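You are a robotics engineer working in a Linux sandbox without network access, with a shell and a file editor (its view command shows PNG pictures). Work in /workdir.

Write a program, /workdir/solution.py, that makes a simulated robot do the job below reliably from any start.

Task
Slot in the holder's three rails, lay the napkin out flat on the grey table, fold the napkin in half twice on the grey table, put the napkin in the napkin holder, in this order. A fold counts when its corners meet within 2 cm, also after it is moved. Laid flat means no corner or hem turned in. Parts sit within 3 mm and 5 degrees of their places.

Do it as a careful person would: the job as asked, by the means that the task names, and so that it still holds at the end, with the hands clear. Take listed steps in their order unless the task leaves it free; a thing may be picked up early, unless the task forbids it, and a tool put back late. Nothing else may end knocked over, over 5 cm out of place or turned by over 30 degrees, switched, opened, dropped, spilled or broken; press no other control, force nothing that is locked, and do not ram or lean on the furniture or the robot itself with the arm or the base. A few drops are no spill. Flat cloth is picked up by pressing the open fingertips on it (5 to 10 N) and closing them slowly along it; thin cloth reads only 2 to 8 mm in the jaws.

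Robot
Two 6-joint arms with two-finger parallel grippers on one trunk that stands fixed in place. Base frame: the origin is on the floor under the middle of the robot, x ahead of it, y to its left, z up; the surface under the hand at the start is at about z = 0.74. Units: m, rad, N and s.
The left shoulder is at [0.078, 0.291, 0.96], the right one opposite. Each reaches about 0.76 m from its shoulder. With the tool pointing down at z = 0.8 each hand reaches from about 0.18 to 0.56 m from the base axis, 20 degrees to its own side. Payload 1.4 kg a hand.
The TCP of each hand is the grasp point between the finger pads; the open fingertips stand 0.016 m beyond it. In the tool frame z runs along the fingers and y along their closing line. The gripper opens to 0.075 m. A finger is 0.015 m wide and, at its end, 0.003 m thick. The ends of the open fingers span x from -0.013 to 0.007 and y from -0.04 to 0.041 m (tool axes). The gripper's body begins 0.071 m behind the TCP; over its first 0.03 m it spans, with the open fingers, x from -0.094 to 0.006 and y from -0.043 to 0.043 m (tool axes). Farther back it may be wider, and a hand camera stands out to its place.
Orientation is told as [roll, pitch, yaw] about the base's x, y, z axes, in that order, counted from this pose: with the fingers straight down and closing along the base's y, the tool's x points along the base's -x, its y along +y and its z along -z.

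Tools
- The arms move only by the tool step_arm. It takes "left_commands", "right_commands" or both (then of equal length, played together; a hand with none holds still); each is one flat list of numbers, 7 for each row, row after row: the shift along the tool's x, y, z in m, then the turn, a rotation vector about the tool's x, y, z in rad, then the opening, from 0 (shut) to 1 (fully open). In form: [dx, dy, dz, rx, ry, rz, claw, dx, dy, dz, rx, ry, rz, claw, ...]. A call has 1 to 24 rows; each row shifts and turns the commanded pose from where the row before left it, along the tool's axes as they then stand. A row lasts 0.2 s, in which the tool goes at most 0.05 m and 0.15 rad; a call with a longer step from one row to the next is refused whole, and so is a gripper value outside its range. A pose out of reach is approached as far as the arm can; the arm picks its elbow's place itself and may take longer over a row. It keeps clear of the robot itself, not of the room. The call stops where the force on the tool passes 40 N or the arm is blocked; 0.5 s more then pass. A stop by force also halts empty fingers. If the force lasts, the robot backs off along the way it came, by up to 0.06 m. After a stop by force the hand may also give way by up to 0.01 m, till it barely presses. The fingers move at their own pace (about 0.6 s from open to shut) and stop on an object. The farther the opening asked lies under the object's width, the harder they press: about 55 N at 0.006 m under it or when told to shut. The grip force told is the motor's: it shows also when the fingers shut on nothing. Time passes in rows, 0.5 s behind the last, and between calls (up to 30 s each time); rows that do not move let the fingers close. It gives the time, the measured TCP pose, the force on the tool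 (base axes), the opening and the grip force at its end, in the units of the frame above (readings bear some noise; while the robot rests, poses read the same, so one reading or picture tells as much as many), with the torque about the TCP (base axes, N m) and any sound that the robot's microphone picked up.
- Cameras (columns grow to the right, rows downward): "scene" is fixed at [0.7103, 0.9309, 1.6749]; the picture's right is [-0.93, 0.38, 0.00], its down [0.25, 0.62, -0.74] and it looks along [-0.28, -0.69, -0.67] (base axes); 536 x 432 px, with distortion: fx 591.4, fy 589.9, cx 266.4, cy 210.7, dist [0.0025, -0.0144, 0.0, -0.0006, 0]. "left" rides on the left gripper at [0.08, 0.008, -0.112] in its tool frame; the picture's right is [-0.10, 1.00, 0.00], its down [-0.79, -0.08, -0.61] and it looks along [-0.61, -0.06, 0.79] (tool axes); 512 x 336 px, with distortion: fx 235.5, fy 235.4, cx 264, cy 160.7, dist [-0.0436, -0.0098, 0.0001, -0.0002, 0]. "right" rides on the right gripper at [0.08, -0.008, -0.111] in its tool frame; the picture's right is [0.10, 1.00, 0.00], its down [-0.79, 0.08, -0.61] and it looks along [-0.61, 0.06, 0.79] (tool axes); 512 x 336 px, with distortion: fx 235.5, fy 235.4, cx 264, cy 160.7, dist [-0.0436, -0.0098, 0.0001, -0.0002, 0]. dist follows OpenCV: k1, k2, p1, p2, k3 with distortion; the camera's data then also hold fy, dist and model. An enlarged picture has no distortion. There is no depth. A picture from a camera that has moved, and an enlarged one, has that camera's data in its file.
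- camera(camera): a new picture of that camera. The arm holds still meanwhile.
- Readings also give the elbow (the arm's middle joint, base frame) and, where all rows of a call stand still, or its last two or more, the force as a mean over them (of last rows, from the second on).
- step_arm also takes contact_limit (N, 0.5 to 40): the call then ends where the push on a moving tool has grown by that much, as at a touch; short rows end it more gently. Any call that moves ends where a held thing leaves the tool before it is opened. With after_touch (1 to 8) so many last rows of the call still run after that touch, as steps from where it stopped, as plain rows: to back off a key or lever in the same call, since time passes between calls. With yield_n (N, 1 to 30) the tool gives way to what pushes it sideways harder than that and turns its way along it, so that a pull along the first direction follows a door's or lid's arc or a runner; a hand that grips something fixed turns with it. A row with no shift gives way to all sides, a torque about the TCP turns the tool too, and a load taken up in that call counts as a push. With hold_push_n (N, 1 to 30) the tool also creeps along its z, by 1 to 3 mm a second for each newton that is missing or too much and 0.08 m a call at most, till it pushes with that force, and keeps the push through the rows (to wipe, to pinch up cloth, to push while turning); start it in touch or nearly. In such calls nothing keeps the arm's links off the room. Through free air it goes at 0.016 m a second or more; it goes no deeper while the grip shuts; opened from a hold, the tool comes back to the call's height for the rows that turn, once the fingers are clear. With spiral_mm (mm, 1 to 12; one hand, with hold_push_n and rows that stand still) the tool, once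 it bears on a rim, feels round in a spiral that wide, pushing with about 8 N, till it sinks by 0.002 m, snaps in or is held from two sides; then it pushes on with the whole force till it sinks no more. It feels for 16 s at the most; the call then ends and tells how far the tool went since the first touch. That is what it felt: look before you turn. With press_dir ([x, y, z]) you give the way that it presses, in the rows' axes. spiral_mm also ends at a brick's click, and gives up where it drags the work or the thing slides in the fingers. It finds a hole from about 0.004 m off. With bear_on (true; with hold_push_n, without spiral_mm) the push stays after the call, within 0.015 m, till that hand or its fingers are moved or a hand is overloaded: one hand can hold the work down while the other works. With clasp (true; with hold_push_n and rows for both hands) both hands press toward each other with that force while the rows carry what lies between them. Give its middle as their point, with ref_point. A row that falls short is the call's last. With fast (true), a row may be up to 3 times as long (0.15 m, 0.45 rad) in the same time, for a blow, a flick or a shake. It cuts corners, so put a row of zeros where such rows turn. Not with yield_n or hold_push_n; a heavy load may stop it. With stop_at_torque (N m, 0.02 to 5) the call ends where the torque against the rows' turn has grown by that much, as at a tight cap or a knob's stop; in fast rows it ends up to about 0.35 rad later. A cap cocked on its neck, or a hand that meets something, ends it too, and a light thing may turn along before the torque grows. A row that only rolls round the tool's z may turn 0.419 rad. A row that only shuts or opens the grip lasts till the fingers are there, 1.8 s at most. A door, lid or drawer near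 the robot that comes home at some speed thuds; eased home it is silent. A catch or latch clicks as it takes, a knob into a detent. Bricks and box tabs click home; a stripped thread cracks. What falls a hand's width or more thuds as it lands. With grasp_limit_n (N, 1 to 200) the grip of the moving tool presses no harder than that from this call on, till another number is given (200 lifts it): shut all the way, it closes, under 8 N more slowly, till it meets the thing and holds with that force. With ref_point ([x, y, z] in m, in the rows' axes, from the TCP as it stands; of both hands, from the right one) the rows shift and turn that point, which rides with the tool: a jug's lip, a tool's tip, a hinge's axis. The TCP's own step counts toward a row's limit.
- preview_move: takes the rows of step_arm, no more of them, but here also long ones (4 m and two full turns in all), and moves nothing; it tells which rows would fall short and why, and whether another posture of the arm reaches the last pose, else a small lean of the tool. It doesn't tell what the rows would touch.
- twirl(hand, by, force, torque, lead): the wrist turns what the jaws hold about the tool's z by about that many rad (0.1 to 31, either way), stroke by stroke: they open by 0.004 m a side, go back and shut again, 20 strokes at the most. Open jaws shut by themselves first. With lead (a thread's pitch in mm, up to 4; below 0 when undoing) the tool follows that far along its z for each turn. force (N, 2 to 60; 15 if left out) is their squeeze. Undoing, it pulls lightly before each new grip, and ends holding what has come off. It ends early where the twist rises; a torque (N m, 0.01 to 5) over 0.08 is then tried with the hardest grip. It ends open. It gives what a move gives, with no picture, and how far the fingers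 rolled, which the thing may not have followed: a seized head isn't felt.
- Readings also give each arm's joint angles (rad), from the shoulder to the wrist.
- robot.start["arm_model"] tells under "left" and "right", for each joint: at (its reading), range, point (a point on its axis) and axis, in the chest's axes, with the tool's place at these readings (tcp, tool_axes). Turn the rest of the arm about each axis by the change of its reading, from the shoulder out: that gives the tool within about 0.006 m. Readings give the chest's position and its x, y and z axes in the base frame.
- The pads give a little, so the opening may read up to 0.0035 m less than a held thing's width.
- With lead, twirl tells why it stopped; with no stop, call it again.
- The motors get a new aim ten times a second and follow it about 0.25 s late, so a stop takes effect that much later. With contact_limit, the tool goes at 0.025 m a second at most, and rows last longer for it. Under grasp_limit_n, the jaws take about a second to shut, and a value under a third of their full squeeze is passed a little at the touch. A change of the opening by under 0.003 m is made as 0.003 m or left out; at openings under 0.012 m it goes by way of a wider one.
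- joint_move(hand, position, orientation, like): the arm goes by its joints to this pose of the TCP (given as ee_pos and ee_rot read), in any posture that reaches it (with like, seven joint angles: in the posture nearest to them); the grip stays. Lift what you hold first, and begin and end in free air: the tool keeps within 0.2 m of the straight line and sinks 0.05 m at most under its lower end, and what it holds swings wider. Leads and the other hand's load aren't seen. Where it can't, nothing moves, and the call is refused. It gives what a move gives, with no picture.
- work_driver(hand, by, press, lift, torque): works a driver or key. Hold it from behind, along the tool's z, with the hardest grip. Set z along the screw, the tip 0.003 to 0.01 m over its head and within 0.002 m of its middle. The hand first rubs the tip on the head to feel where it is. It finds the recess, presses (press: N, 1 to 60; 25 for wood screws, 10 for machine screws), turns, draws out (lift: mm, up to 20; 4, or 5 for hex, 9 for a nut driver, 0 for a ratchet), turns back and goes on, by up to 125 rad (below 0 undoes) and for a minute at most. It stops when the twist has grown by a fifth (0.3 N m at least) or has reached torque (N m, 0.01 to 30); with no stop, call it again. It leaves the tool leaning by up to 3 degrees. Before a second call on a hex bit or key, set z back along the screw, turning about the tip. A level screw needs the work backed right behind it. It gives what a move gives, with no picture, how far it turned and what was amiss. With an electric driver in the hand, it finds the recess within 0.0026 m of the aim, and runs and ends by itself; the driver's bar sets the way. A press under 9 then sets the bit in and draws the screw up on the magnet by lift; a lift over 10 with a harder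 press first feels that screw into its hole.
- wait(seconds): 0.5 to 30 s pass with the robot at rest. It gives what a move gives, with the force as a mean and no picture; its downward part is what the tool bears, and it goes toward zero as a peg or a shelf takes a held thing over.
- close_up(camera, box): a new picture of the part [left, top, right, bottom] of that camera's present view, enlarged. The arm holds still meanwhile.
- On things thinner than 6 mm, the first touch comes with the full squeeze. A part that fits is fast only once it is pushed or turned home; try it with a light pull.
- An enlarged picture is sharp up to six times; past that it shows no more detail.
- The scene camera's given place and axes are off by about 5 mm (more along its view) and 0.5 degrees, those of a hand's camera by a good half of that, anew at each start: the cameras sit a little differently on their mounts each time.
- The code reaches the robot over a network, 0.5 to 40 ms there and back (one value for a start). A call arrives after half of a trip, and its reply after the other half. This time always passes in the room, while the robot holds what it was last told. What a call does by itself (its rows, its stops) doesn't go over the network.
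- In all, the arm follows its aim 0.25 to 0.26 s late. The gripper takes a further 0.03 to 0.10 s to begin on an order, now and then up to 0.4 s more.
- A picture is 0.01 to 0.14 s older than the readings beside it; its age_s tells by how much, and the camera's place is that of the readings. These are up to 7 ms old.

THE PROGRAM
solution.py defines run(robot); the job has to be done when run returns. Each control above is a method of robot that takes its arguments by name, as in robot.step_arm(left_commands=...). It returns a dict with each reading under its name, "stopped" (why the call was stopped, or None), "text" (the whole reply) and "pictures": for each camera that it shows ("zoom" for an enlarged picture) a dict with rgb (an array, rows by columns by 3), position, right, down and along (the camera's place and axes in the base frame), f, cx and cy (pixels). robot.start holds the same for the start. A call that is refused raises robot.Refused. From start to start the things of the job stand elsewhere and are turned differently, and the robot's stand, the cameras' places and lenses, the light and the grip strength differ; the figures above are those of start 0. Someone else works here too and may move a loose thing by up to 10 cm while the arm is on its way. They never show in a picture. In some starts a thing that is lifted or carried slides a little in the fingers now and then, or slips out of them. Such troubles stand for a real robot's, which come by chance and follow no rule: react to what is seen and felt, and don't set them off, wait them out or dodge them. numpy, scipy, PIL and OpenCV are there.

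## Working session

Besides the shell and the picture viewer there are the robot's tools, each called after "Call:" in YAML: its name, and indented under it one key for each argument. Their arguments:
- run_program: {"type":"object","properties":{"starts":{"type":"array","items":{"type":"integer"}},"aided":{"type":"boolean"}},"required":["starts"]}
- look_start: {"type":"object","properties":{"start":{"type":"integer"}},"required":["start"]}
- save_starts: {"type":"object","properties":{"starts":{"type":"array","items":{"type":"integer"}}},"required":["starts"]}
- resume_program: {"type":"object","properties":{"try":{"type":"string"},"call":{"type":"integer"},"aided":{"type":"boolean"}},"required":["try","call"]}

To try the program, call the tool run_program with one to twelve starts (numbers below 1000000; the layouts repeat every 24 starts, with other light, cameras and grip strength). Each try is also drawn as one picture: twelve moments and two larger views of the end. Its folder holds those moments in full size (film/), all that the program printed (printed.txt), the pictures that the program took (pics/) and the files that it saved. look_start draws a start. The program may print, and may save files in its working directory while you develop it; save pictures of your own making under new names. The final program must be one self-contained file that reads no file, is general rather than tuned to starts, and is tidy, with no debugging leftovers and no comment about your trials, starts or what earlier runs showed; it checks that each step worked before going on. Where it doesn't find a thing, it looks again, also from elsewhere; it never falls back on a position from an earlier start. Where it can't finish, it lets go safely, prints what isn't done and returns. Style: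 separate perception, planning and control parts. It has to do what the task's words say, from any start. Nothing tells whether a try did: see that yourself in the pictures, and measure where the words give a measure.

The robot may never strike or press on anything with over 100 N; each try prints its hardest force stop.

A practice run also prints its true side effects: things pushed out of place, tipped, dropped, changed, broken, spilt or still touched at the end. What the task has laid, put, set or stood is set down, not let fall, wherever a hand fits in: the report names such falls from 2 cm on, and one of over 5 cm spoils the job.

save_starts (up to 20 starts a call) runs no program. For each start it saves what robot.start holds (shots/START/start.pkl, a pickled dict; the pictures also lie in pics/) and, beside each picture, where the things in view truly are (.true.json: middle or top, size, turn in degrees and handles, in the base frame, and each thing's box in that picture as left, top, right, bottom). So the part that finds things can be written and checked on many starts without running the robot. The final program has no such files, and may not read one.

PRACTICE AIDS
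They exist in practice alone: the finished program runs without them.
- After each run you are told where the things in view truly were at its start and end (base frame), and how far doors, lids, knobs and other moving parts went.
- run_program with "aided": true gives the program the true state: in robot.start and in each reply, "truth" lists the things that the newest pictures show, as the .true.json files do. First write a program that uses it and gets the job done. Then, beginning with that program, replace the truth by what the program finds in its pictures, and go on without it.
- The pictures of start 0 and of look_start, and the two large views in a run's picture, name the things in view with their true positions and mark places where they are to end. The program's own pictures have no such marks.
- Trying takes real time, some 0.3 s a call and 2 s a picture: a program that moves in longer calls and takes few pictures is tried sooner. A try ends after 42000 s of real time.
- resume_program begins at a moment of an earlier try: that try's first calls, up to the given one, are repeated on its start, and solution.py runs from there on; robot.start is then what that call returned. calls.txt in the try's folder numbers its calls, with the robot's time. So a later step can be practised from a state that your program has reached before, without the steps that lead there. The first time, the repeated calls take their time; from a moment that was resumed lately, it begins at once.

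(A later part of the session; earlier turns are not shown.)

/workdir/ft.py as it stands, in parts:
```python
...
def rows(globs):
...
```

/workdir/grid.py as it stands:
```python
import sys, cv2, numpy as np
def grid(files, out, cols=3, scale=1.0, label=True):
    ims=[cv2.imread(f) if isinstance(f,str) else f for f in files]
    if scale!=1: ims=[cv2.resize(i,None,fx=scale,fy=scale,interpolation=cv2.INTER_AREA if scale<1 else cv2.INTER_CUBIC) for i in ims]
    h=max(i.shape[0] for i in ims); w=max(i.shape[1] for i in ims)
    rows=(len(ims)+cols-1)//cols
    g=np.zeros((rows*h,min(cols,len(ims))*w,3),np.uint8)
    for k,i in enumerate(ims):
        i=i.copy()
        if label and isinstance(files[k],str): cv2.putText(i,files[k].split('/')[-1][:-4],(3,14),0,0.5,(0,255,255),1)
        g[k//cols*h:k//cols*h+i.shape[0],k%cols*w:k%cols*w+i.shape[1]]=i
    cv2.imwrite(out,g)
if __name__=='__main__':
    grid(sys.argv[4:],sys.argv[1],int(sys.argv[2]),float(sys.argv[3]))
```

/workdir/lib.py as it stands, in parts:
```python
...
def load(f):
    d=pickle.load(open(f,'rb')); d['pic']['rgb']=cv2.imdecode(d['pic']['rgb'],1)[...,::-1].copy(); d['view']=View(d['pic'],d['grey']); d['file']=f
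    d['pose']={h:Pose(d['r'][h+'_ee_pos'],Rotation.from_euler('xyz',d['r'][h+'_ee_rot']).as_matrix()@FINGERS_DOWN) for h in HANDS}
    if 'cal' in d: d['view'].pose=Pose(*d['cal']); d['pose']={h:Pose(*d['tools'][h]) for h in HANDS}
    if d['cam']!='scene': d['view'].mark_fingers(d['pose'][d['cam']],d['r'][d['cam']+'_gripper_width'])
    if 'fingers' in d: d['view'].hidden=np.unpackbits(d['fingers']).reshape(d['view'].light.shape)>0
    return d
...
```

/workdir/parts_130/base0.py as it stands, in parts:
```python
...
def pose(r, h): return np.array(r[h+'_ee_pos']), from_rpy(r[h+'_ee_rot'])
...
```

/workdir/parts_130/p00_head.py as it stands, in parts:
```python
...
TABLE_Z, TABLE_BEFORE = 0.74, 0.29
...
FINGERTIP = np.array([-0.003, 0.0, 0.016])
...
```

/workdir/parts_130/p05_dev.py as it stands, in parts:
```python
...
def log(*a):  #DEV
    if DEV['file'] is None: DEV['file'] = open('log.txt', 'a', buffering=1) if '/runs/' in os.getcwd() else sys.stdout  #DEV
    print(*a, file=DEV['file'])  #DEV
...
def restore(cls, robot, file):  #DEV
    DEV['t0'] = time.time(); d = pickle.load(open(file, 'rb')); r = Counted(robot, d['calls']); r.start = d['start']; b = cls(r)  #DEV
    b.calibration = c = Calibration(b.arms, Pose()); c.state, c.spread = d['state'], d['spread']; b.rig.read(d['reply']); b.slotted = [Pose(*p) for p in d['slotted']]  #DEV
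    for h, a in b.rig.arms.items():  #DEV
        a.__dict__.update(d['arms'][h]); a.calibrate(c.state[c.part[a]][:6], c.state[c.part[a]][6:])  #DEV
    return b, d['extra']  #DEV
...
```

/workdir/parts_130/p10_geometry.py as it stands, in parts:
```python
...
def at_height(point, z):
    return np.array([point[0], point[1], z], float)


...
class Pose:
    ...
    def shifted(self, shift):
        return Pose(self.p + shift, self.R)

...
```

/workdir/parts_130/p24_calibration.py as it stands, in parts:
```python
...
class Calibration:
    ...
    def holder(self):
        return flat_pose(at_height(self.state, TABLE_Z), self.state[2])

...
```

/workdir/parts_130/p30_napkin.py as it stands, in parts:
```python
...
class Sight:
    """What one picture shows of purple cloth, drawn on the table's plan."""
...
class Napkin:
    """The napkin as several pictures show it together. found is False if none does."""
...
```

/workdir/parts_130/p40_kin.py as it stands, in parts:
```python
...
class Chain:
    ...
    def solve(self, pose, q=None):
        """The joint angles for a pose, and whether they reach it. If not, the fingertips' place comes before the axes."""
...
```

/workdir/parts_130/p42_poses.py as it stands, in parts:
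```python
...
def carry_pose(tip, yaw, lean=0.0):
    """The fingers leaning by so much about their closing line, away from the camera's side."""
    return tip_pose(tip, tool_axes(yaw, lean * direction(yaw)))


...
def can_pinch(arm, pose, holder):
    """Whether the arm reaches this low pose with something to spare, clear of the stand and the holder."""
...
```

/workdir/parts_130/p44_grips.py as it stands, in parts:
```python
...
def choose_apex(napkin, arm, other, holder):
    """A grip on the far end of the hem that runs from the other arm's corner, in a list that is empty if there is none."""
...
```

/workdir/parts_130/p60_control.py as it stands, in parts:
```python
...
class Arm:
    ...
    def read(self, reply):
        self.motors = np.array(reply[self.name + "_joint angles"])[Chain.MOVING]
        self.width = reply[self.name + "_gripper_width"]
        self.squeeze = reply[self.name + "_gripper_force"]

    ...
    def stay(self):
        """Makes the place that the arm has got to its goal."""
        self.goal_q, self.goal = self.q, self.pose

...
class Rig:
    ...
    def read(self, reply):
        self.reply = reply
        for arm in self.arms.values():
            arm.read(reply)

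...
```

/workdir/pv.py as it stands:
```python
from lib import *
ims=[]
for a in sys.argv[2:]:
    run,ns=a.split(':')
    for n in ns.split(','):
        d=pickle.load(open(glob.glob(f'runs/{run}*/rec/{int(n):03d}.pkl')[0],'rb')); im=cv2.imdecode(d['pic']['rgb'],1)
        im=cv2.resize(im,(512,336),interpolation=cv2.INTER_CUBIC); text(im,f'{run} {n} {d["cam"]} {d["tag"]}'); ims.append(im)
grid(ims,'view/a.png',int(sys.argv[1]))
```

```bash
cd /workdir && grep -v "#DEV$" parts/p44*
```

```text
# =============================================================================
# Planning: where to take the napkin
# =============================================================================

class Grip:
    """A pinch of cloth next to a tip of its outline. It raises a pleat along the hem that runs most nearly toward `toward`.

    Wide jaws take all layers, narrow ones often just the uppermost."""

    WIDE, NARROW, CREST = 0.068, 0.046, 0.046

    def __init__(self, arm, corner, toward, opening):
        self.arm, self.corner, self.toward, self.opening = arm, corner, toward, opening
        self.pose, self.cost = None, np.inf

    @property
    def point(self):
        return self.pose @ FINGERTIP

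    @property
    def at_corner(self):
        return self.corner.flaw < 2.6

    @property
    def hem(self):
        return max(self.corner.hems, key=lambda hem: hem @ self.toward) if self.at_corner else self.toward

    @property
    def yaw(self):
        """The hand's yaw at which the hem runs across, toward the other hand."""
        return tool_yaw(self.pose) + wrap(-self.arm.side * np.pi / 2 - heading(self.hem))

    @property
    def yaw_ahead(self):
        """The hand's yaw, within the wrist's reach, at which the hem runs most nearly away from the robot."""
        return np.clip(0.6 + wrap(tool_yaw(self.pose) - heading(self.hem) - 0.6), -0.7, 1.9)

    def plan(self, cloth, holder, lean=0.0):
        """Finds how the hand can stand at the tip, and where. Tells whether it can."""
        point = at_height(self.corner.point + 0.06 * self.corner.inward - 0.028 * self.hem, TABLE_Z)
        self.pose, self.cost = pinch_pose(self.arm, point, heading(self.hem), 1.6, holder, lean)
        if self.cost > 0.6:
            pose, cost = pinch_pose(self.arm, point, heading(-self.hem), 0.55, holder, -lean)
            if cost + 0.3 < self.cost:
                self.pose, self.cost = pose, cost + 0.3
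        return self.pose is not None and self.place(cloth, holder)

    def place(self, cloth, holder, margin=0.006):
        """Shifts the pinch to the place nearest to the tip that has both fingers on the cloth. Tells whether there is one."""
        tip, closing = self.corner.point, self.pose.R[:, 1]
        inset = self.CREST - margin if self.at_corner else self.opening / 2 + 0.003
        pads = np.array([side * inset * closing + s * unit(np.cross(closing, UP)) for side in (-1, 1) for s in (-0.006, 0.006)])
        shifts = Chart((-0.07, -0.07), (0.07, 0.07), 0.002).points(0.0).reshape(-1, 3)
        depth = ndimage.distance_transform_edt(cloth) * TABLE_CHART.cell
        index = TABLE_CHART.index((tip + shifts)[:, None] + pads)
        fits = ndimage.map_coordinates(depth, np.moveaxis(index, -1, 0), order=1).min(axis=1) > margin
        fits &= np.abs(holder.inverse() @ ((tip + shifts)[:, None] + pads))[..., :2].max(axis=-1).min(axis=1) > BASE_HALF + 0.012
        fits &= ((tip + shifts)[:, None] + pads)[..., 0].min(axis=1) > holder.p[0] - TABLE_BEFORE + 0.005
        return fits.any() and self.stand_at(tip + shifts[fits][np.linalg.norm(shifts[fits], axis=1).argmin()], holder)

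    def stand_at(self, point, holder):
        pose = tip_pose(at_height(point, TABLE_Z), self.pose.R)
        if not can_pinch(self.arm, pose, holder):
            pose = pinch_pose(self.arm, pose @ FINGERTIP, tool_yaw(pose), 0.27, holder)[0]
        self.pose = self.pose if pose is None else pose
        return pose is not None


class EndGrip(Grip):
    """A pinch across the end of a napkin that lies in a line, whether that end is flat or rolled."""

    at_corner = False

    def place(self, cloth, holder, margin=0.038):
        points = TABLE_CHART.point(np.argwhere(cloth), TABLE_Z)
        points = points[np.linalg.norm(points - self.corner.point, axis=1) < 0.08]
        tip = min(points, key=self.toward.dot, default=self.corner.point)
        ring = points[np.abs(np.linalg.norm(points - tip, axis=1) - margin) < 0.003]
        return len(ring) > 0 and self.stand_at(ring.mean(axis=0), holder)


def backed_off(pose, back=0.09):
    return pose.shifted(-back * pose.R[:, 2])


def hovering(pose):
    return pose.shifted(0.08 * UP)


def grip_choices(napkin):
    """The corner-like tips, and the outermost points all round."""
    choices = [corner for corner in napkin.corners if corner.flaw < 3.5]
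    for angle in np.arange(0, 2 * np.pi, np.pi / 8):
        tip = napkin.points[(napkin.points @ direction(angle)).argmax()]
        if all(norm(tip - other.point) > 0.03 for other in choices):
            inward = unit(napkin.points[np.linalg.norm(napkin.points - tip, axis=1) < 0.04].mean(axis=0) - tip)
            choices.append(Corner(tip, inward, (rot(0.7 * UP) @ inward, rot(-0.7 * UP) @ inward), 4.5))
    return choices


def hem_side(napkin, one, two):
    """The direction, square to the line between two tips, in which less cloth lies beyond it, and how far that reaches."""
    normal = unit(np.cross(two.point - one.point, UP))
    return min(((sign * normal, ((napkin.points - one.point) @ (sign * normal)).max()) for sign in (1, -1)), key=lambda side: side[1])


def tip_cost(corner, shun):
    """Small for a tip that looks like one of the napkin's own corners. shun lists places, each with a cost of its own."""
    return 2.25 * np.log(np.clip(corner.flaw, 0.8, 4.5)) + sum(cost for place, cost in shun if norm(corner.point - place) < 0.06)


def likely_hems(napkin, shun):
    """Pairs of tips, the left one first, each with a cost that is small if they may well be the corners of one hem."""
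    pairs, share = [], napkin.area / NAPKIN_SIDE ** 2
    for one, two in itertools.combinations(sorted(grip_choices(napkin), key=lambda corner: -corner.point[1]), 2):
        spare = norm(two.point - one.point) - NAPKIN_SIDE
        if spare > -0.18:
            cost = share * (47 * hem_side(napkin, one, two)[1] + 36 * max(0.0, -spare)) + 66 * np.clip(spare - 0.01, 0.0, 0.1)
            pairs.append((cost + tip_cost(one, shun) + tip_cost(two, shun) + 3 * share * unit(two.point - one.point)[1], one, two))
    return sorted(pairs, key=lambda pair: pair[0])


def choose_grips(napkin, hems, arms, holder):
    """The cost of the likeliest of these hems that the hands reach, and a grip for each hand on it, or no grips."""
    best = (np.inf, [])
    for cost, one, two in hems[:12]:
        line, outer = unit(two.point - one.point), hem_side(napkin, one, two)[0]
        if cost > best[0] or line[1] > -0.1:
            continue
        grips = [Grip(arm, corner, unit(arm.side * line + 0.35 * outer * (corner.flaw < 2.6)), Grip.WIDE) for arm, corner in zip(arms, (one, two))]
        for lean in (0.0, 0.3, 0.6):
            if not all(grip.plan(napkin.mask, holder, lean) for grip in grips):
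                break
            if clearance({grip.arm: grip.pose for grip in grips}) > 0.035:
                best = min(best, (cost + sum(2 * max(0.0, grip.cost - 0.4) for grip in grips), grips), key=lambda pair: pair[0])
                break
    return best


def bring_within_reach(napkin, one, two, holder):
    """The motion of the napkin on the table that sets these two tips abreast before the hands, beside the holder."""
    turn = Pose().turned(np.clip(wrap(np.pi / 2 - heading(one.point - two.point)), -0.8, 0.8) * UP, napkin.centre)
    tips, points = turn @ np.array([one.point, two.point]), turn @ napkin.points
    ahead = max(np.clip(tips[:, 0].mean(), 0.32, 0.47) - tips[:, 0].mean(), holder.p[0] - TABLE_BEFORE - 0.03 - points[:, 0].min())
    aside = min(-0.06 - tips[:, 1].mean(), holder.p[1] - BASE_HALF - 0.03 - points[:, 1].max())
    return turn.shifted([ahead, aside, 0.0])


def stroke(arm, spot, motion, yaws, holder, then=None):
    """The arm's poses that take a spot on the table along with a motion, and then on by a shift. None if it can't.

    It begins at the first of these yaws that will do."""
    frames = [Pose(spot).toward(motion @ Pose(spot), part) for part in (0.0, 0.33, 0.67, 1.0)]
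    frames += [frames[-1].shifted(part * then) for part in (0.33, 0.67, 1.0) if then is not None]
    for yaw in yaws:
        poses = [pinch_pose(arm, frame.p, yaw + frame.yaw, 0.0, holder, np.interp(frame.p[0], (0.29, 0.39), (-0.4, 0.0)))[0]
                 for frame in frames]
        if None not in poses:
            return poses
    return None


def plan_slide(arms, spots, motion, holder, then=None):
    """One arm's stroke that takes one of these spots along with a motion, and then on by a shift. None if no arm can."""
    for spot in spots:
        middle = (2 * spot + motion @ spot) / 3
        for arm in sorted(arms, key=lambda arm: norm(spot + motion @ spot - 2 * arm.chain.base)):
            yaws = heading(outward(arm, middle)) - motion.yaw / 2 + np.array([0.0, 0.5, -0.5, 1.0, -1.0, 1.5, -1.5])
            poses = stroke(arm, spot, motion, yaws, holder, then)
            if poses:
                return {arm: poses}
    return None


def plan_turn(arms, frames, holder):
    """Strokes of both hands that take the spread napkin from each of these frames to the next. None if the arms can't."""
    strokes = []
    for begin, end in zip(frames, frames[1:]):
        motion = end @ begin.inverse()
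        for across in np.pi / 2 - motion.yaw / 2 + np.array([0.0, 0.3, -0.3, 0.6, 0.9]):
            both = {arm: stroke(arm, begin.p + 0.115 * arm.side * direction(across), motion,
                                -motion.yaw / 2 - arm.side * np.array([0.3, 0.6, 0.0, 0.9]), holder) for arm in arms}
            if all(both.values()) and min(clearance(dict(zip(both, poses))) for poses in zip(*both.values())) > 0.03:
                strokes.append(both)
                break
        else:
            return None
    return strokes


def plan_shear(arms, sheet, by, holder):
    """A stroke of both hands that draws out one diagonal of the spread napkin, to add so much to its skew. None if the arms can't."""
    strokes = {}
    for arm in arms:
        spot = sheet.at(-0.66 * arm.side * np.sign(by), 0.66 * arm.side)
        motion = Pose((0.009 + 0.7 * abs(by)) * unit(spot - sheet.frame.p))
        strokes[arm] = stroke(arm, spot, motion, -arm.side * np.array([0.7, 0.4, 1.0, 0.0]), holder)
    return strokes if all(strokes.values()) else None


class Comb:
    """Strokes of both hands that push a spread napkin's near hem over the table's edge, and pull it back by the far one.

    ends has, for each hand, the near and the far end of the cloth in its lane."""

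    INSET = 0.045

    def __init__(self, arms, napkin, holder):
        self.holder, self.edge = holder, holder.p[0] - TABLE_BEFORE
        x, y, _ = napkin.points.T
        self.ends = {}
        for arm in arms:
            lane = napkin.centre[1] + np.clip(np.ptp(y[np.abs(x - napkin.centre[0]) < 0.004]) / 2 - 0.065, 0.075, 0.095) * arm.side
            tracks = [x[np.abs(y - lane - finger) < 0.004] for finger in (-0.03, 0.03)]
            if min(map(len, tracks)) > 0:
                ends = max(map(min, tracks)), min(map(max, tracks))
                self.ends[arm] = np.array([[end, lane, TABLE_Z] for end in ends])
        self.nears, self.fars = np.array([ends[:, 0] for ends in self.ends.values()]).reshape(-1, 2).T
        self.spread = len(self.ends) == 2 and (self.fars - self.nears).min() > 0.19

    def both(self, spots, motion):
        strokes = {arm: stroke(arm, spot, motion, -arm.side * np.array([0.0, 0.3, 0.6]), self.holder) for arm, spot in spots.items()}
        return strokes if all(strokes.values()) else None

    def push_and_pull(self, middle):
        """Both strokes, or None if the arms can't make them. The first comes back till most of the cloth lies on the table."""
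        tuck = NAPKIN_SIDE - (self.fars - self.nears).min()
        way = min(self.nears.max() + np.clip(tuck + 0.035, 0.085, 0.125), self.fars.min() - 0.125) - self.edge
        pushed = min(way, self.fars.min() - self.edge - 0.185)
        spots = {arm: np.array([max(self.edge + 0.018, 0.2) + way, *ends[0, 1:]]) for arm, ends in self.ends.items()}
        out, back = (self.both(spots, Pose([-length, 0.0, 0.0])) for length in (way, pushed))
        pull = self.pull(middle, pushed, (way - pushed) / 3)
        return [{arm: out[arm] + back[arm][-1:] for arm in out}, pull] if out and back and pull else None

    def pull(self, middle, pushed=0.0, deeper=0.0):
        """The stroke that squares the far hem, and draws the napkin as near to this middle as the arms can. Or None."""
        inset = self.INSET + deeper
        spots = {arm: ends[1] - [pushed + inset, 0.0, 0.0] for arm, ends in self.ends.items()}
        left, right = spots.values()
        line = flat_pose((left + right) / 2, np.clip(heading(left - right) - np.pi / 2, -0.2, 0.2))
        for short in (-0.02, 0.0, 0.02, 0.04):
            strokes = self.both(spots, Pose(middle + [NAPKIN_SIDE / 2 - inset - short, 0.0, 0.0]) @ line.inverse())
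            if strokes:
                return strokes
        return None


def choose_edge(napkin, arm, holder, shun):
    """Grips on a hem a hand's width from the likeliest corner that the arm reaches, and then on that corner. None if there is none."""
    for corner in sorted(grip_choices(napkin), key=lambda corner: tip_cost(corner, shun)):
        grips = [Grip(arm, corner, outward(arm, corner.point), Grip.NARROW)]
        for (hem, inward), way in itertools.product(itertools.permutations(corner.hems), (0.1, 0.07)):
            beside = napkin.points[np.abs((napkin.points - corner.point) @ hem - way) < 0.003]
            edge = min(beside, key=inward.dot, default=corner.point)
            if norm(edge - corner.point - way * hem) < 0.02:
                grips.append(Grip(arm, Corner(edge, inward, (hem, -hem), 4.5), -hem, Grip.NARROW))
        reached = [grip for grip in grips if grip.plan(napkin.mask, holder)]
        if grips[0] in reached:
            edges = sorted(reached[1:], key=lambda grip: grip.cost + 0.4 * abs(grip.yaw_ahead) - 15 * norm(grip.corner.point - corner.point))
            return edges[:1] + grips[:1]
    return None


def choose_end(napkin, arm, other, holder):
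    """A grip on this arm's end of a napkin that the other one holds, in a list that is empty if there is none."""
    tip = napkin.points[(napkin.points @ direction(1.75 * arm.side)).argmax()]
    toward = unit(at_height(other.tip - tip, 0.0))
    return clear_of(EndGrip(arm, Corner(tip, toward, (toward, toward), 4.5), toward, Grip.NARROW), other, napkin, holder)


def clear_of(grip, other, napkin, holder):
    """The grip in a list, which is empty if it can't be made clear of the other arm."""
    for lean in (0.0, 0.3, 0.6):
        if grip.plan(napkin.mask, holder, lean) and clearance({grip.arm: grip.pose, other: other.goal}) > 0.03:
            return [grip]
    return []


def leaning_off(arm, holder):
    """The pose in which a hand that holds a corner at the table leaves most room for the other one."""
    poses = [carry_pose(at_height(arm.tip, TABLE_Z + 0.025), -arm.side * yaw, lean) for lean in (0.8, 0.6, 0.4, 0.0) for yaw in (1.2, 1.4, 1.6)]
    return next((pose for pose in poses if can_pinch(arm, pose, holder)), arm.goal)


def choose_apex(napkin, arm, other, holder):
    """A grip on the far end of the hem that runs from the other arm's corner, in a list that is empty if there is none."""
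    held = at_height(other.tip, TABLE_Z)

    def cost(corner):
        beyond = (napkin.points - held) @ unit(np.cross(UP, corner.point - held)) * other.side
        return tip_cost(corner, []) + 60 * beyond[napkin.points[:, 0] > held[0] + 0.08].max() + 10 * abs(norm(corner.point - held) - 0.3)

    for corner in sorted((tip for tip in grip_choices(napkin) if tip.point[0] > held[0] + 0.1 and 0.16 < norm(tip.point - held) < 0.37), key=cost):
        grips = clear_of(Grip(arm, corner, unit(at_height(held - corner.point, 0.0)), Grip.NARROW), other, napkin, holder)
        if grips:
            return grips
    return []


def dangling(arm, tip, yaw):
    """A pose with the fingertips at this high point that leans no more than the arm needs."""
    poses = [tip_pose(tip, tool_axes(yaw, lean * outward(arm, tip))) for lean in np.arange(0.0, 1.9, 0.1)]
    return next((more for pose, more in zip(poses, poses[1:]) if can_hold(arm, pose)), poses[-1])
```

```bash
cd /workdir && cat st.py | head -40; cat > t111.py <<'E'
import glob,re,collections,numpy as np
H={0:(.54,.255),1:(.54,.305),2:(.54,.205),3:(.49,.305),4:(.54,.205),5:(.54,.205),6:(.49,.105),7:(.44,.205),8:(.49,.155),9:(.54,.205),10:(.44,.155),11:(.54,.255),12:(.54,.255),13:(.49,.155),14:(.49,.305),15:(.54,.155),16:(.49,.205),17:(.49,.255),18:(.54,.205),19:(.49,.205),20:(.54,.205),21:(.54,.155),22:(.49,.205),23:(.49,.155)}
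S=collections.defaultdict(collections.Counter); rows=[]
for run in sorted(glob.glob('runs/1[123][0-9]_*')):
    if int(run[5:8])<117: continue
    try: T=open(run+'/log.txt').read()
    except: continue
    h=H[int(run.split('start')[1].split('_')[0])%24]
    parts=re.split(r'\nAREA ',T)[1:]
    for k,(p,n) in enumerate(zip(parts,parts[1:])):
        if ' U:' not in p: continue
        c=re.search(r'\nCATCH (\S+)',p); a=re.search(r'\nAPEX (\S*)',p); area=float(n[:4])
        o='nocatch' if not c else 'cnone' if c[1]=='none' else 'cfail' if not a else 'anone' if len(a[1])<2 else 'afail' if '\nTOW' in p else 'ok' if area>=.6 else 'small'
        for key in (('x',h[0]),('y',h[1]),('first',k==0)): S[key][o]+=1
        rows.append((run,k,h,o))
for k in sorted(S): n=sum(S[k].values()); print(k,n,{o:round(100*v/n) for o,v in sorted(S[k].items())})
E
python t111.py
```

```text
import sys,glob,re
for d in sorted(glob.glob('runs/'+sys.argv[1])):
    out=[]; real=''
    for l in open(d+'/log.txt'):
        if l.startswith('    t='): real=l.split()[1][5:]
        elif l.startswith('NAPKIN check'): out.append(' >'+re.search(r'open (\S+)',l)[1][1:]+' |')
        elif l.startswith('NAPKIN z-let'): out.append(' let'+re.search(r'open (\S+)',l)[1][1:])
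        elif l.startswith('GRIPS'): out.append(' '+l.split()[-1].replace('away','A').replace('toward','T'))
        elif l.startswith(('TOW','SHORT','TAKE','FIX','SLIDE','COMB','FLAT')): out.append(' '+l.split()[0]+('@'+real)*l.startswith('FLAT'))
        elif l.startswith(('CATCH','APEX')): out.append(' '+l[0].lower()+''.join(l.split()[1:2]))
        elif l.startswith(('SHEAR','SKEW','STEP')): out.append(' '+l[:2].lower()+l.split()[1][:4])
        elif l.startswith('MEND '): out.append(' m'+l.split()[1])
        elif l.startswith('GAP '): out.append(' '+l.split()[1][0]+l.split()[2]+'/'+l.split()[-1])
        elif l.startswith('FOLD {'): out.append(' pinch'+'L'*('left' in l)+'R'*('right' in l))
        elif l.startswith(('FOLD1','FOLD2','PUT','DONE','HALT','FOLD no','ERROR','watchdog')): out.append(' '+re.sub(r'\.? +',' ',l.strip())[:50])
        elif 'TEXT' in l and 'left the tool' not in l:
            w=' !'+('body' if 'body' in l else 'other' if 'other arm' in l else 'blocked' if 'blocked' in l else 'force' if 'force' in l else 'sound' if 'sound' in l or 'thud' in l else 'joint')
            if out[-1:]!=[w]: out.append(w)
    print(d.split('start')[-1]+':',''.join(out),f'[{real}]')
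('first', False) 238 {'afail': 3, 'anone': 11, 'cfail': 5, 'cnone': 11, 'nocatch': 5, 'ok': 31, 'small': 33}
('first', True) 64 {'afail': 3, 'anone': 3, 'cfail': 5, 'cnone': 3, 'ok': 56, 'small': 30}
('x', 0.44) 68 {'afail': 4, 'anone': 21, 'cfail': 9, 'cnone': 13, 'nocatch': 3, 'ok': 19, 'small': 31}
('x', 0.49) 100 {'afail': 2, 'anone': 6, 'cfail': 4, 'cnone': 8, 'nocatch': 6, 'ok': 43, 'small': 31}
('x', 0.54) 134 {'afail': 4, 'anone': 7, 'cfail': 4, 'cnone': 8, 'nocatch': 4, 'ok': 40, 'small': 34}
('y', 0.105) 12 {'cnone': 25, 'ok': 58, 'small': 17}
('y', 0.155) 88 {'afail': 2, 'anone': 12, 'cfail': 3, 'cnone': 14, 'nocatch': 7, 'ok': 27, 'small': 34}
('y', 0.205) 133 {'afail': 5, 'anone': 11, 'cfail': 6, 'cnone': 6, 'nocatch': 5, 'ok': 36, 'small': 32}
('y', 0.255) 43 {'anone': 5, 'cfail': 5, 'cnone': 9, 'nocatch': 2, 'ok': 47, 'small': 33}
('y', 0.305) 26 {'afail': 8, 'anone': 8, 'cfail': 12, 'cnone': 4, 'ok': 38, 'small': 31}
```

```bash
cd /workdir && cat lib.py | head -60; cat > t112.py <<'E'
import glob,re,sys
for run in sorted(glob.glob('runs/1[123][0-9]_*')):
    if int(run[5:8])<121: continue
    try: L=open(run+'/log.txt').read().splitlines()
    except: continue
    for i,l in enumerate(L):
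        if l=='CATCH none' or re.fullmatch(r'APEX \d?',l):
            pic=[x for x in L[:i] if x.startswith('  pic')][-1]
            print(l.split()[0],run[5:],int(run.split('start')[1].split('_')[0])%24,pic.split()[1])
E
python t112.py | sort | awk '{a[$1]=a[$1]" "$2":"$4"("$3")"} END{for(k in a) print k,a[k]}'
```

```text
import glob,pickle,json,sys,time,os
src=''.join(open(f).read() for f in sorted(glob.glob('/workdir/parts/p[0-9]*.py')))
exec(compile(src,'all_parts','exec'))
from grid import grid
np.set_printoptions(precision=4, suppress=True, linewidth=170)
def big(v,s=1): return cv2.resize(v.rgb[...,::-1].copy(),None,fx=s,fy=s,interpolation=cv2.INTER_CUBIC)
def dots(im,P,col,s=1,r=1):
    for p in np.reshape(P,(-1,2)): cv2.circle(im,tuple((((p+.5)*s-.5)*16).astype(int)),int(r*16),col,-1,cv2.LINE_AA,4)
def text(im,t,y=14): cv2.putText(im,t,(3,y),0,0.5,(0,0,0),3); cv2.putText(im,t,(3,y),0,0.5,(0,255,255),1)
def load(f):
    d=pickle.load(open(f,'rb')); d['pic']['rgb']=cv2.imdecode(d['pic']['rgb'],1)[...,::-1].copy(); d['view']=View(d['pic'],d['grey']); d['file']=f
    d['pose']={h:Pose(d['r'][h+'_ee_pos'],Rotation.from_euler('xyz',d['r'][h+'_ee_rot']).as_matrix()@FINGERS_DOWN) for h in HANDS}
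    if 'cal' in d: d['view'].pose=Pose(*d['cal']); d['pose']={h:Pose(*d['tools'][h]) for h in HANDS}
    if d['cam']!='scene': d['view'].mark_fingers(d['pose'][d['cam']],d['r'][d['cam']+'_gripper_width'])
    if 'fingers' in d: d['view'].hidden=np.unpackbits(d['fingers']).reshape(d['view'].light.shape)>0
    return d
def recs(run): return [load(f) for f in sorted(glob.glob(f'/workdir/runs/{run}/rec/*.pkl'))]
def shot(k):
    return pickle.load(open(f'/workdir/shots/{k}/start.pkl','rb')), json.load(open(f'/workdir/shots/{k}/pics/000_scene.true.json'))['things']
APEX  121_start199:24(7) 121_start199:93(7) 121_start205:82(13) 121_start221:98(5) 122_start216:99(0) 122_start217:77(1) 122_start234:191(18) 122_start236:142(20) 122_start238:161(22) 123_start241:205(1) 123_start247:73(7) 123_start250:52(10) 123_start250:69(10) 123_start250:78(10) 123_start259:155(19) 128_start317:161(5) 128_start322:87(10) 128_start343:94(7) 128_start346:124(10) 129_start370:108(10) 129_start370:132(10) 130_start386:86(2) 130_start388:117(4) 130_start391:65(7) 130_start394:139(10) 130_start394:80(10)
CATCH  121_start199:120(7) 121_start199:99(7) 121_start205:89(13) 121_start205:96(13) 121_start207:107(15) 121_start207:19(15) 122_start216:74(0) 122_start228:66(12) 122_start232:130(16) 122_start234:167(18) 122_start236:132(20) 123_start241:195(1) 123_start250:58(10) 123_start250:85(10) 123_start253:130(13) 123_start259:130(19) 128_start317:76(5) 128_start318:201(6) 128_start322:61(10) 128_start346:142(10) 129_start370:115(10) 129_start370:122(10) 130_start386:73(2) 130_start390:147(6) 130_start390:154(6) 130_start390:162(6) 130_start394:128(10) 130_start395:85(11) 130_start395:92(11)
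```

```bash
cd /workdir && grep -v "#DEV$" parts/p42*
```

```text
def tip_pose(tip, axes):
    """The tool's pose that has its fingertips at this point."""
    return Pose(np.asarray(tip, float) - axes @ FINGERTIP, axes)


def outward(arm, point):
    return direction(heading(np.asarray(point) - arm.chain.base))


def carry_pose(tip, yaw, lean=0.0):
    """The fingers leaning by so much about their closing line, away from the camera's side."""
    return tip_pose(tip, tool_axes(yaw, lean * direction(yaw)))


def arms_apart(joints):
    """The gap between two arms at these joint angles."""
    return balls_apart(*(arm.chain.body(q) for arm, q in joints.items()))


def clearance(poses):
    return arms_apart({arm: arm.chain.solve(pose)[0] for arm, pose in poses.items()})


def route_clearance(joints, stages):
    """The least gap between the arms, or one and the stand, on swings through stages of joint angles."""
    gaps = []
    for stage in stages:
        for part in np.linspace(0.1, 1, 10):
            now = {arm: q + part * (stage.get(arm, q) - q) for arm, q in joints.items()}
            gaps += [arms_apart(now)] + [arm.chain.off_stand(now[arm]) + 0.013 for arm in stage]
        joints = {**joints, **stage}
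    return min(gaps)


def plan_route(joints, goals, idle):
    """Stages of poses that take the arms from these joint angles to their goals, clear of the robot. Idle arms may make way."""
    singly = [{arm: pose} for arm, pose in goals.items()]
    aside = {arm: rest_pose(arm) for arm in joints if arm in goals or arm in idle}
    halfway = {arm: arm.chain.forward((joints[arm] + arm.chain.solve(pose)[0]) / 2) for arm, pose in goals.items()}
    routes = [[goals], singly, singly[::-1]]
    routes += [[{arm: pose.shifted([out, 0.0, 0.0]) for arm, pose in halfway.items()}, goals] for out in (0.05, 0.1)]
    routes += [[{arm: pose}, goals] for arm, pose in aside.items()] + [[aside, goals]]
    best = (-np.inf, None)
    for route in routes:
        gap = route_clearance(joints, [{arm: arm.chain.solve(pose)[0] for arm, pose in stage.items()} for stage in route])
        best = (gap, route) if gap > best[0] + 0.003 else best
        if gap > 0.025:
            break
    return best[1]


def off_holder(arm, q, holder):
    """How far the hand, but for its fingertips, keeps from the holder."""
    balls = np.delete(arm.chain.body(q)[9:], 8, axis=0)
    return min(off_box(balls, holder, (BASE_HALF, BASE_HALF, POST_TOP)), balls_apart(balls, np.c_[holder @ PEARLS, [0.011] * 4]))


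def can_hold(arm, pose):
    """Whether the arm reaches this pose clear of the stand."""
    q, reached = arm.chain.solve(pose)
    return reached and arm.chain.off_stand(q) > 0.018


def arching(begin, end, part, up):
    """The pose that has gone part of the way from one pose to another, and up of the way in height."""
    pose = begin.toward(end, part)
    return Pose(at_height(pose.p, begin.toward(end, up).p[2]), pose.R)


def can_pinch(arm, pose, holder):
    """Whether the arm reaches this low pose with something to spare, clear of the stand and the holder."""
    wrist = pose @ [-0.044, 0.0, -0.185] - arm.chain.base
    if norm(wrist[:2]) > 0.55 or abs(wrap(tool_yaw(pose) - heading(wrist))) > 2.0:
        return False
    q, reached = arm.chain.solve(pose.shifted(0.008 * outward(arm, pose.p)))
    return reached and arm.chain.off_stand(q) > 0.022 and off_holder(arm, q, holder) > 0.003


def pinch_pose(arm, point, yaw, swerve, holder, lean=0.0):
    """A reachable pose with both fingertips level at this point, turned from yaw by swerve at most, and its cost.

    It leans by lean or more, if it can."""
    turns = np.arange(-int(swerve / 0.13), int(swerve / 0.13) + 1) * 0.13
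    for cost, turn, lean in sorted((abs(turn) + 0.8 * abs(part - lean), turn, part) for turn in turns
                                   for part in np.arange(-6, 7) * 0.1):
        pose = carry_pose(point, yaw + turn, lean)
        if can_pinch(arm, pose, holder):
            return pose, cost
    return None, np.inf


def view_pose(arm, target, yaw, height, slant=0.31):
    """A reachable pose from which the arm's camera, about so high, sees the target clear of the fingers."""
    sight = unit([-0.3, 0.0, 0.95])
    for back in np.arange(0.0, 0.4, 0.03):
        for lift in (height, height - 0.03, height - 0.06):
            eye = target + lift * (UP - slant * direction(yaw)) - back * outward(arm, target)
            eye[0] = max(eye[0], NEAREST_X)
            axes = tool_axes(yaw)
            turn = np.cross(axes @ sight, unit(target - eye))
            axes = rot(unit(turn) * np.arcsin(norm(turn))) @ axes
            pose = Pose(eye - axes @ arm.mount.p, axes)
            q, reached = arm.chain.solve(pose)
            if reached and pose.p[0] > NEAREST_X and pose.p[2] > TABLE_Z + 0.1 and arm.chain.off_stand(q) > 0.02:
                return pose
    return None


def rest_pose(arm, swing=0.0):
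    """A pose out of the way, with the arm swung so much farther to its side."""
    return carry_pose([0.29 + 0.1 * swing ** 2, 0.42 * arm.side, 0.94 - 0.025 * swing], 0.0).turned(swing * arm.side * UP, arm.chain.base)


def out_of_sight(arm, eye, points):
    """The rest pose in which the arm hides the fewest of these points from the eye."""
    rays = (points - eye) / np.linalg.norm(points - eye, axis=1, keepdims=True)

    def hidden(pose):
        balls = arm.chain.body(arm.chain.solve(pose)[0])
        return (np.linalg.norm(np.cross(rays[:, None], balls[:, :3] - eye), axis=-1) < balls[:, 3] + 0.025).any(axis=1).sum()

    return min((rest_pose(arm, swing) for swing in (0.0, 0.3, 0.6, 0.9, 1.2)), key=hidden)


def tool_yaw(pose):
    """The yaw that tool_axes takes for this pose, lean aside."""
    lean = np.cross(-UP, pose.R[:, 2])
    upright = rot(-unit(lean) * np.arccos(np.clip(-pose.R[2, 2], -1, 1))) @ pose.R
    return heading(-upright[:, 0])
```

```bash
cd /workdir && sed -i 's/(512,336)/(384,252)/' pv.py && python pv.py 4 123_start247:73 123_start250:52,69,78 128_start322:87 128_start343:94 128_start346:124 129_start370:108,132 130_start386:86 130_start388:117 130_start391:65 130_start394:139,80 128_start317:161 123_start259:155 && cp view/a.png view/b.png && python pv.py 4 123_start250:58,85 128_start317:76 128_start318:201 128_start322:61 128_start346:142 129_start370:115,122 130_start386:73 130_start390:147,154,162 130_start394:128 130_start395:85,92 123_start259:130
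```

```text
(no output)
```

View /workdir/view/b.png

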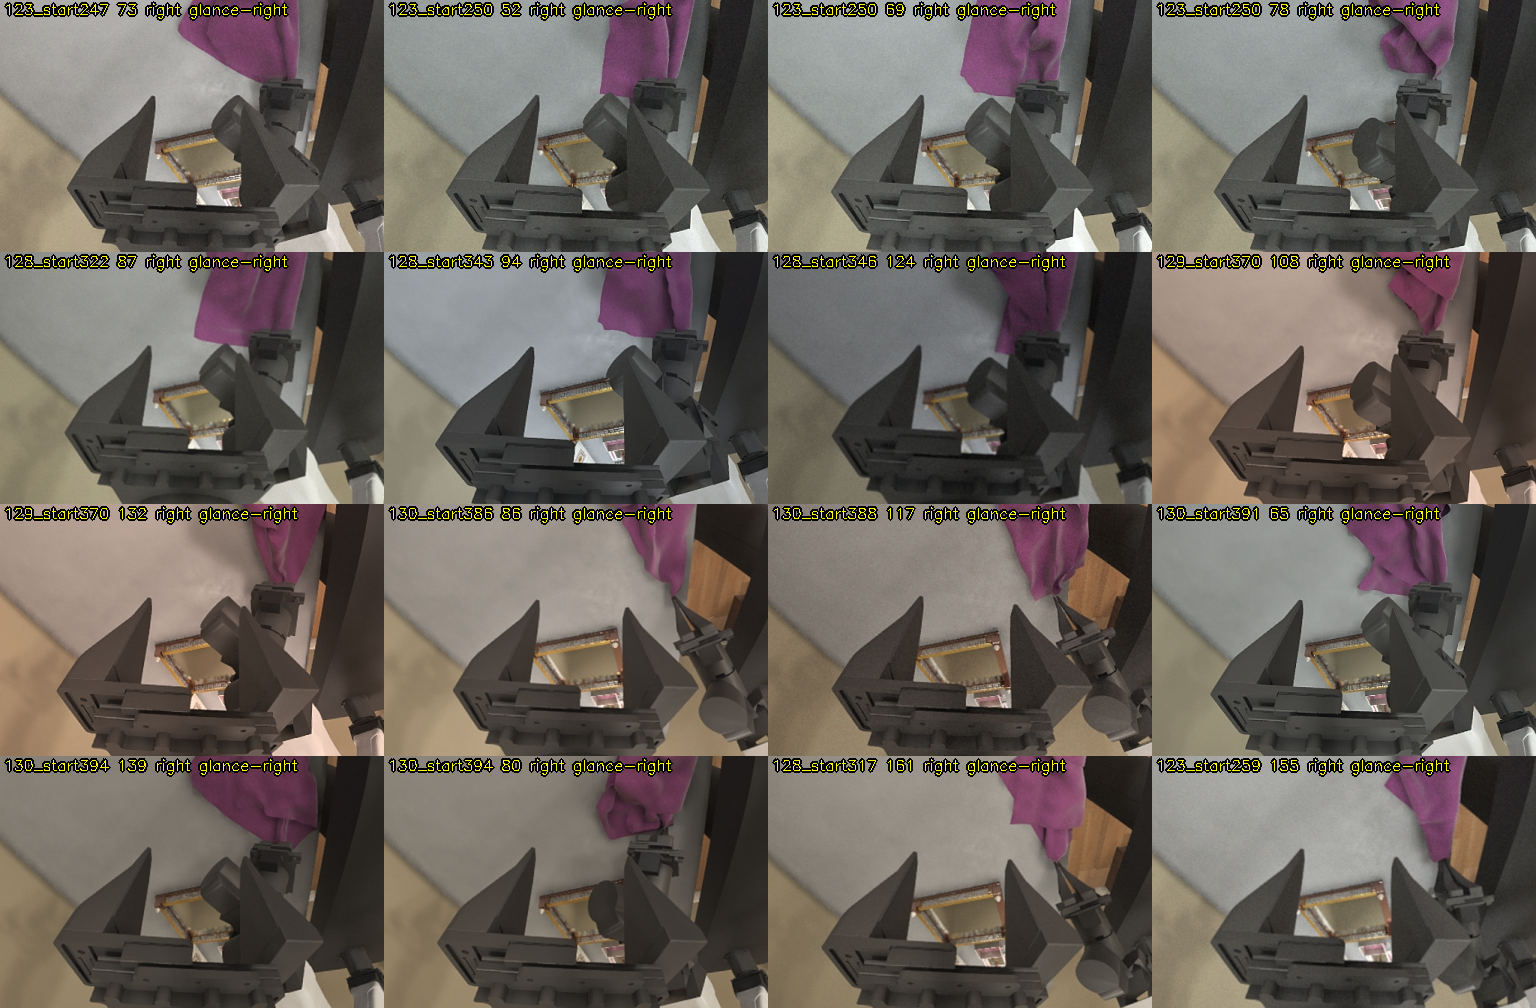

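View /workdir/view/a.png

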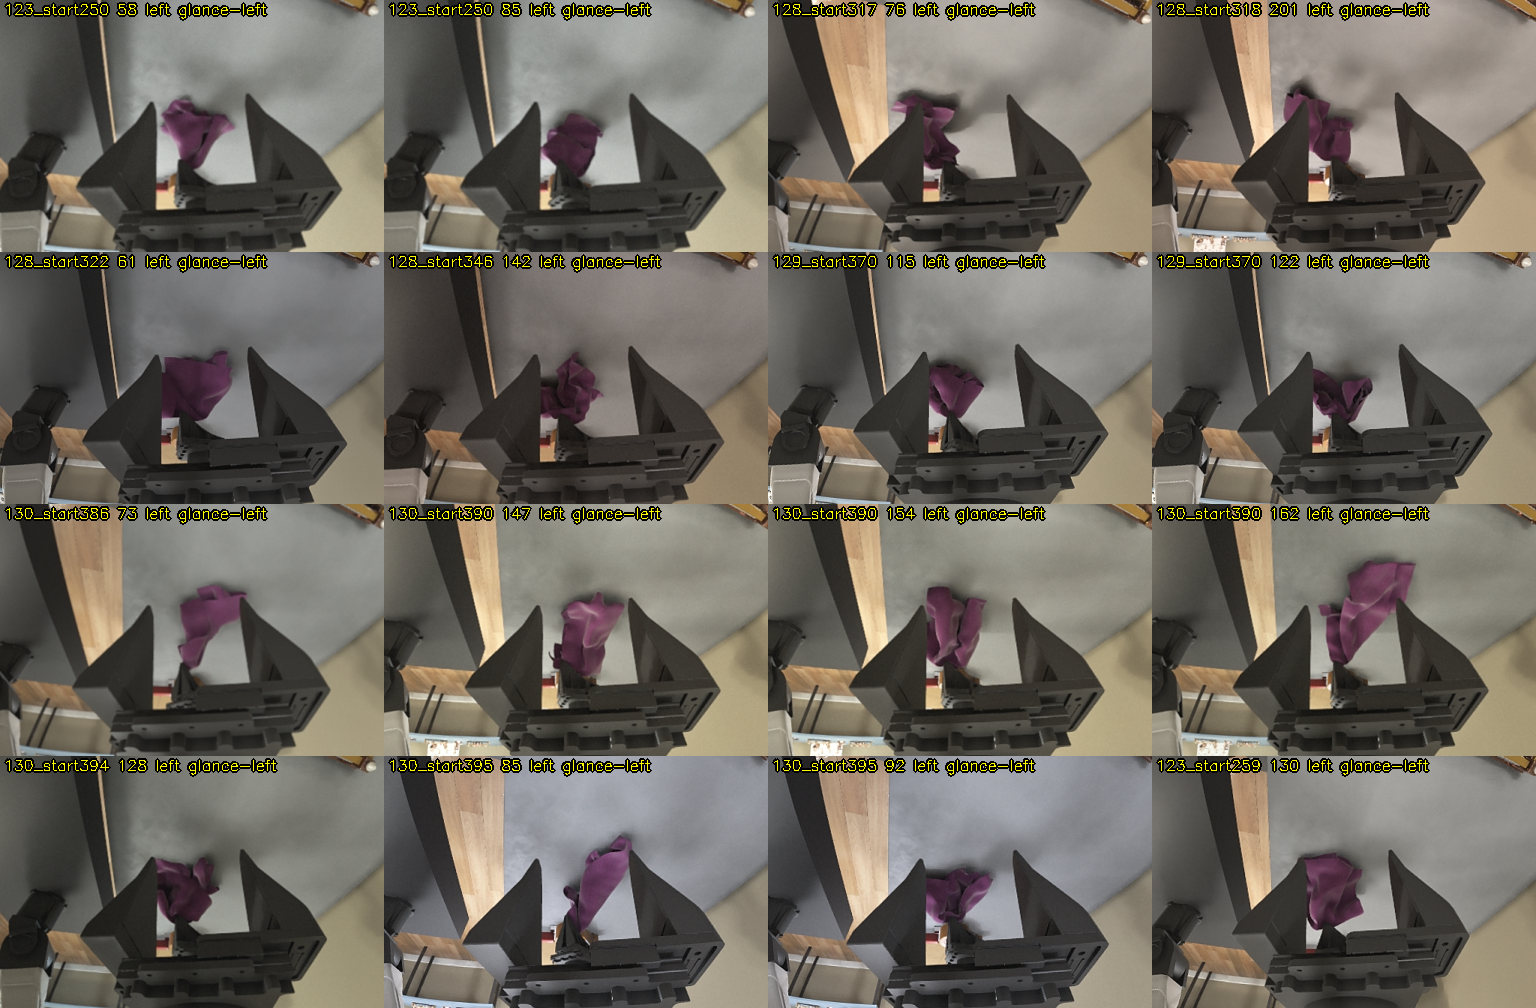

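```bash
cd /workdir && cat > t113.py <<'E'
from lib import *
class R: start=None; Refused=Exception
cases='123_start247:73 123_start250:52 123_start250:69 128_start322:87 128_start343:94 130_start391:65 130_start394:139 121_start199:24'.split()
for c in cases:
    run,n=c.split(':')
    b,_=restore(Bench,R,sorted(glob.glob(f'runs/{run}/ck_r*.pkl'))[-1]); d=load(f'runs/{run}/rec/{int(n):03d}.pkl'); left,right=b.arms
    tip0=d['pose']['left']@FINGERTIP; out=[]
    for dx,dy in ((0,0),(0.025,0),(0.04,0),(0.025,-0.03),(0.04,-0.03),(0.06,-0.03)):
        tip=tip0+[dx,dy,0]; left.motors=left.chain.solve(carry_pose(tip,-1.57))[0]; left.lead[:]=0; left.stay()
        ok=[(lean,yaw) for lean in (0.8,0.6,0.4,0.0) for yaw in (1.2,1.4,1.6) if can_pinch(left,carry_pose(at_height(tip,TABLE_Z+.025),-yaw,lean),b.holder)]
        if not ok: out.append('none'); continue
        left.motors=left.chain.solve(carry_pose(at_height(tip,TABLE_Z+.025),-ok[0][1],ok[0][0]))[0]; left.stay()
        v=copy.copy(d['view']); v.pose=v.pose.shifted(np.array([dx,dy,0])); nap=Napkin([Sight(v)],b.keep_out)
        g=choose_apex(nap,right,left,b.holder); out.append(f"{ok[0]}{'+' if g else '-'}")
    tc=np.array([t for t in d['truth'] if t['name']=='napkin'][0]['own_corners'])
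    print(c,b.holder.p[:2].round(2),tip0[:2].round(3),'apex',tc[tc[:,0].argmax(),:2],*out)
E
python t113.py
```

```text
  cal chi 0.0 err [0. 0. 0.]
  cal chi 0.0 err [0. 0. 0.]
123_start247:73 [0.44 0.21] [0.21 0.02] apex [ 0.397 -0.175] none (0.8, 1.6)+ (0.8, 1.4)+ (0.8, 1.6)+ (0.8, 1.4)+ (0.8, 1.2)+
  cal chi 0.0 err [0. 0. 0.]
  cal chi 0.0 err [0. 0. 0.]
123_start250:52 [0.43 0.16] [ 0.207 -0.023] apex [ 0.364 -0.066] none (0.8, 1.6)- (0.8, 1.4)- (0.8, 1.6)- (0.8, 1.4)- (0.8, 1.2)-
  cal chi 0.0 err [0. 0. 0.]
  cal chi 0.0 err [0. 0. 0.]
123_start250:69 [0.43 0.16] [ 0.208 -0.032] apex [ 0.37  -0.114] none (0.8, 1.6)+ (0.8, 1.4)+ (0.8, 1.6)+ (0.8, 1.4)+ (0.8, 1.2)+
  cal chi 0.0 err [0. 0. 0.]
  cal chi 0.0 err [0. 0. 0.]
128_start322:87 [0.43 0.17] [ 0.209 -0.023] apex [ 0.401 -0.103] none (0.8, 1.6)+ (0.8, 1.4)+ (0.8, 1.6)+ (0.8, 1.4)+ (0.8, 1.2)+
  cal chi 0.0 err [0. 0. 0.]
  cal chi 0.0 err [0. 0. 0.]
128_start343:94 [0.44 0.22] [0.208 0.028] apex [ 0.347 -0.076] none (0.8, 1.6)+ (0.8, 1.4)+ (0.8, 1.6)+ (0.8, 1.4)+ (0.8, 1.2)+
  cal chi 0.0 err [0. 0. 0.]
  cal chi 0.0 err [0. 0. 0.]
130_start391:65 [0.44 0.21] [0.209 0.014] apex [ 0.381 -0.066] none (0.8, 1.6)+ (0.8, 1.4)+ (0.8, 1.6)+ (0.8, 1.4)+ (0.8, 1.2)+
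  cal chi 0.0 err [0. 0. 0.]
  cal chi 0.0 err [0. 0. 0.]
130_start394:139 [0.43 0.16] [ 0.209 -0.013] apex [ 0.364 -0.235] none (0.8, 1.6)+ (0.8, 1.4)+ (0.8, 1.6)+ (0.8, 1.4)+ (0.8, 1.2)+
  cal chi 0.0 err [0. 0. 0.]
  cal chi 0.0 err [0. 0. 0.]
121_start199:24 [0.44 0.21] [ 0.21  -0.013] apex [ 0.351 -0.046] none (0.8, 1.6)- (0.8, 1.4)- (0.8, 1.6)- (0.8, 1.4)- (0.8, 1.2)-
```

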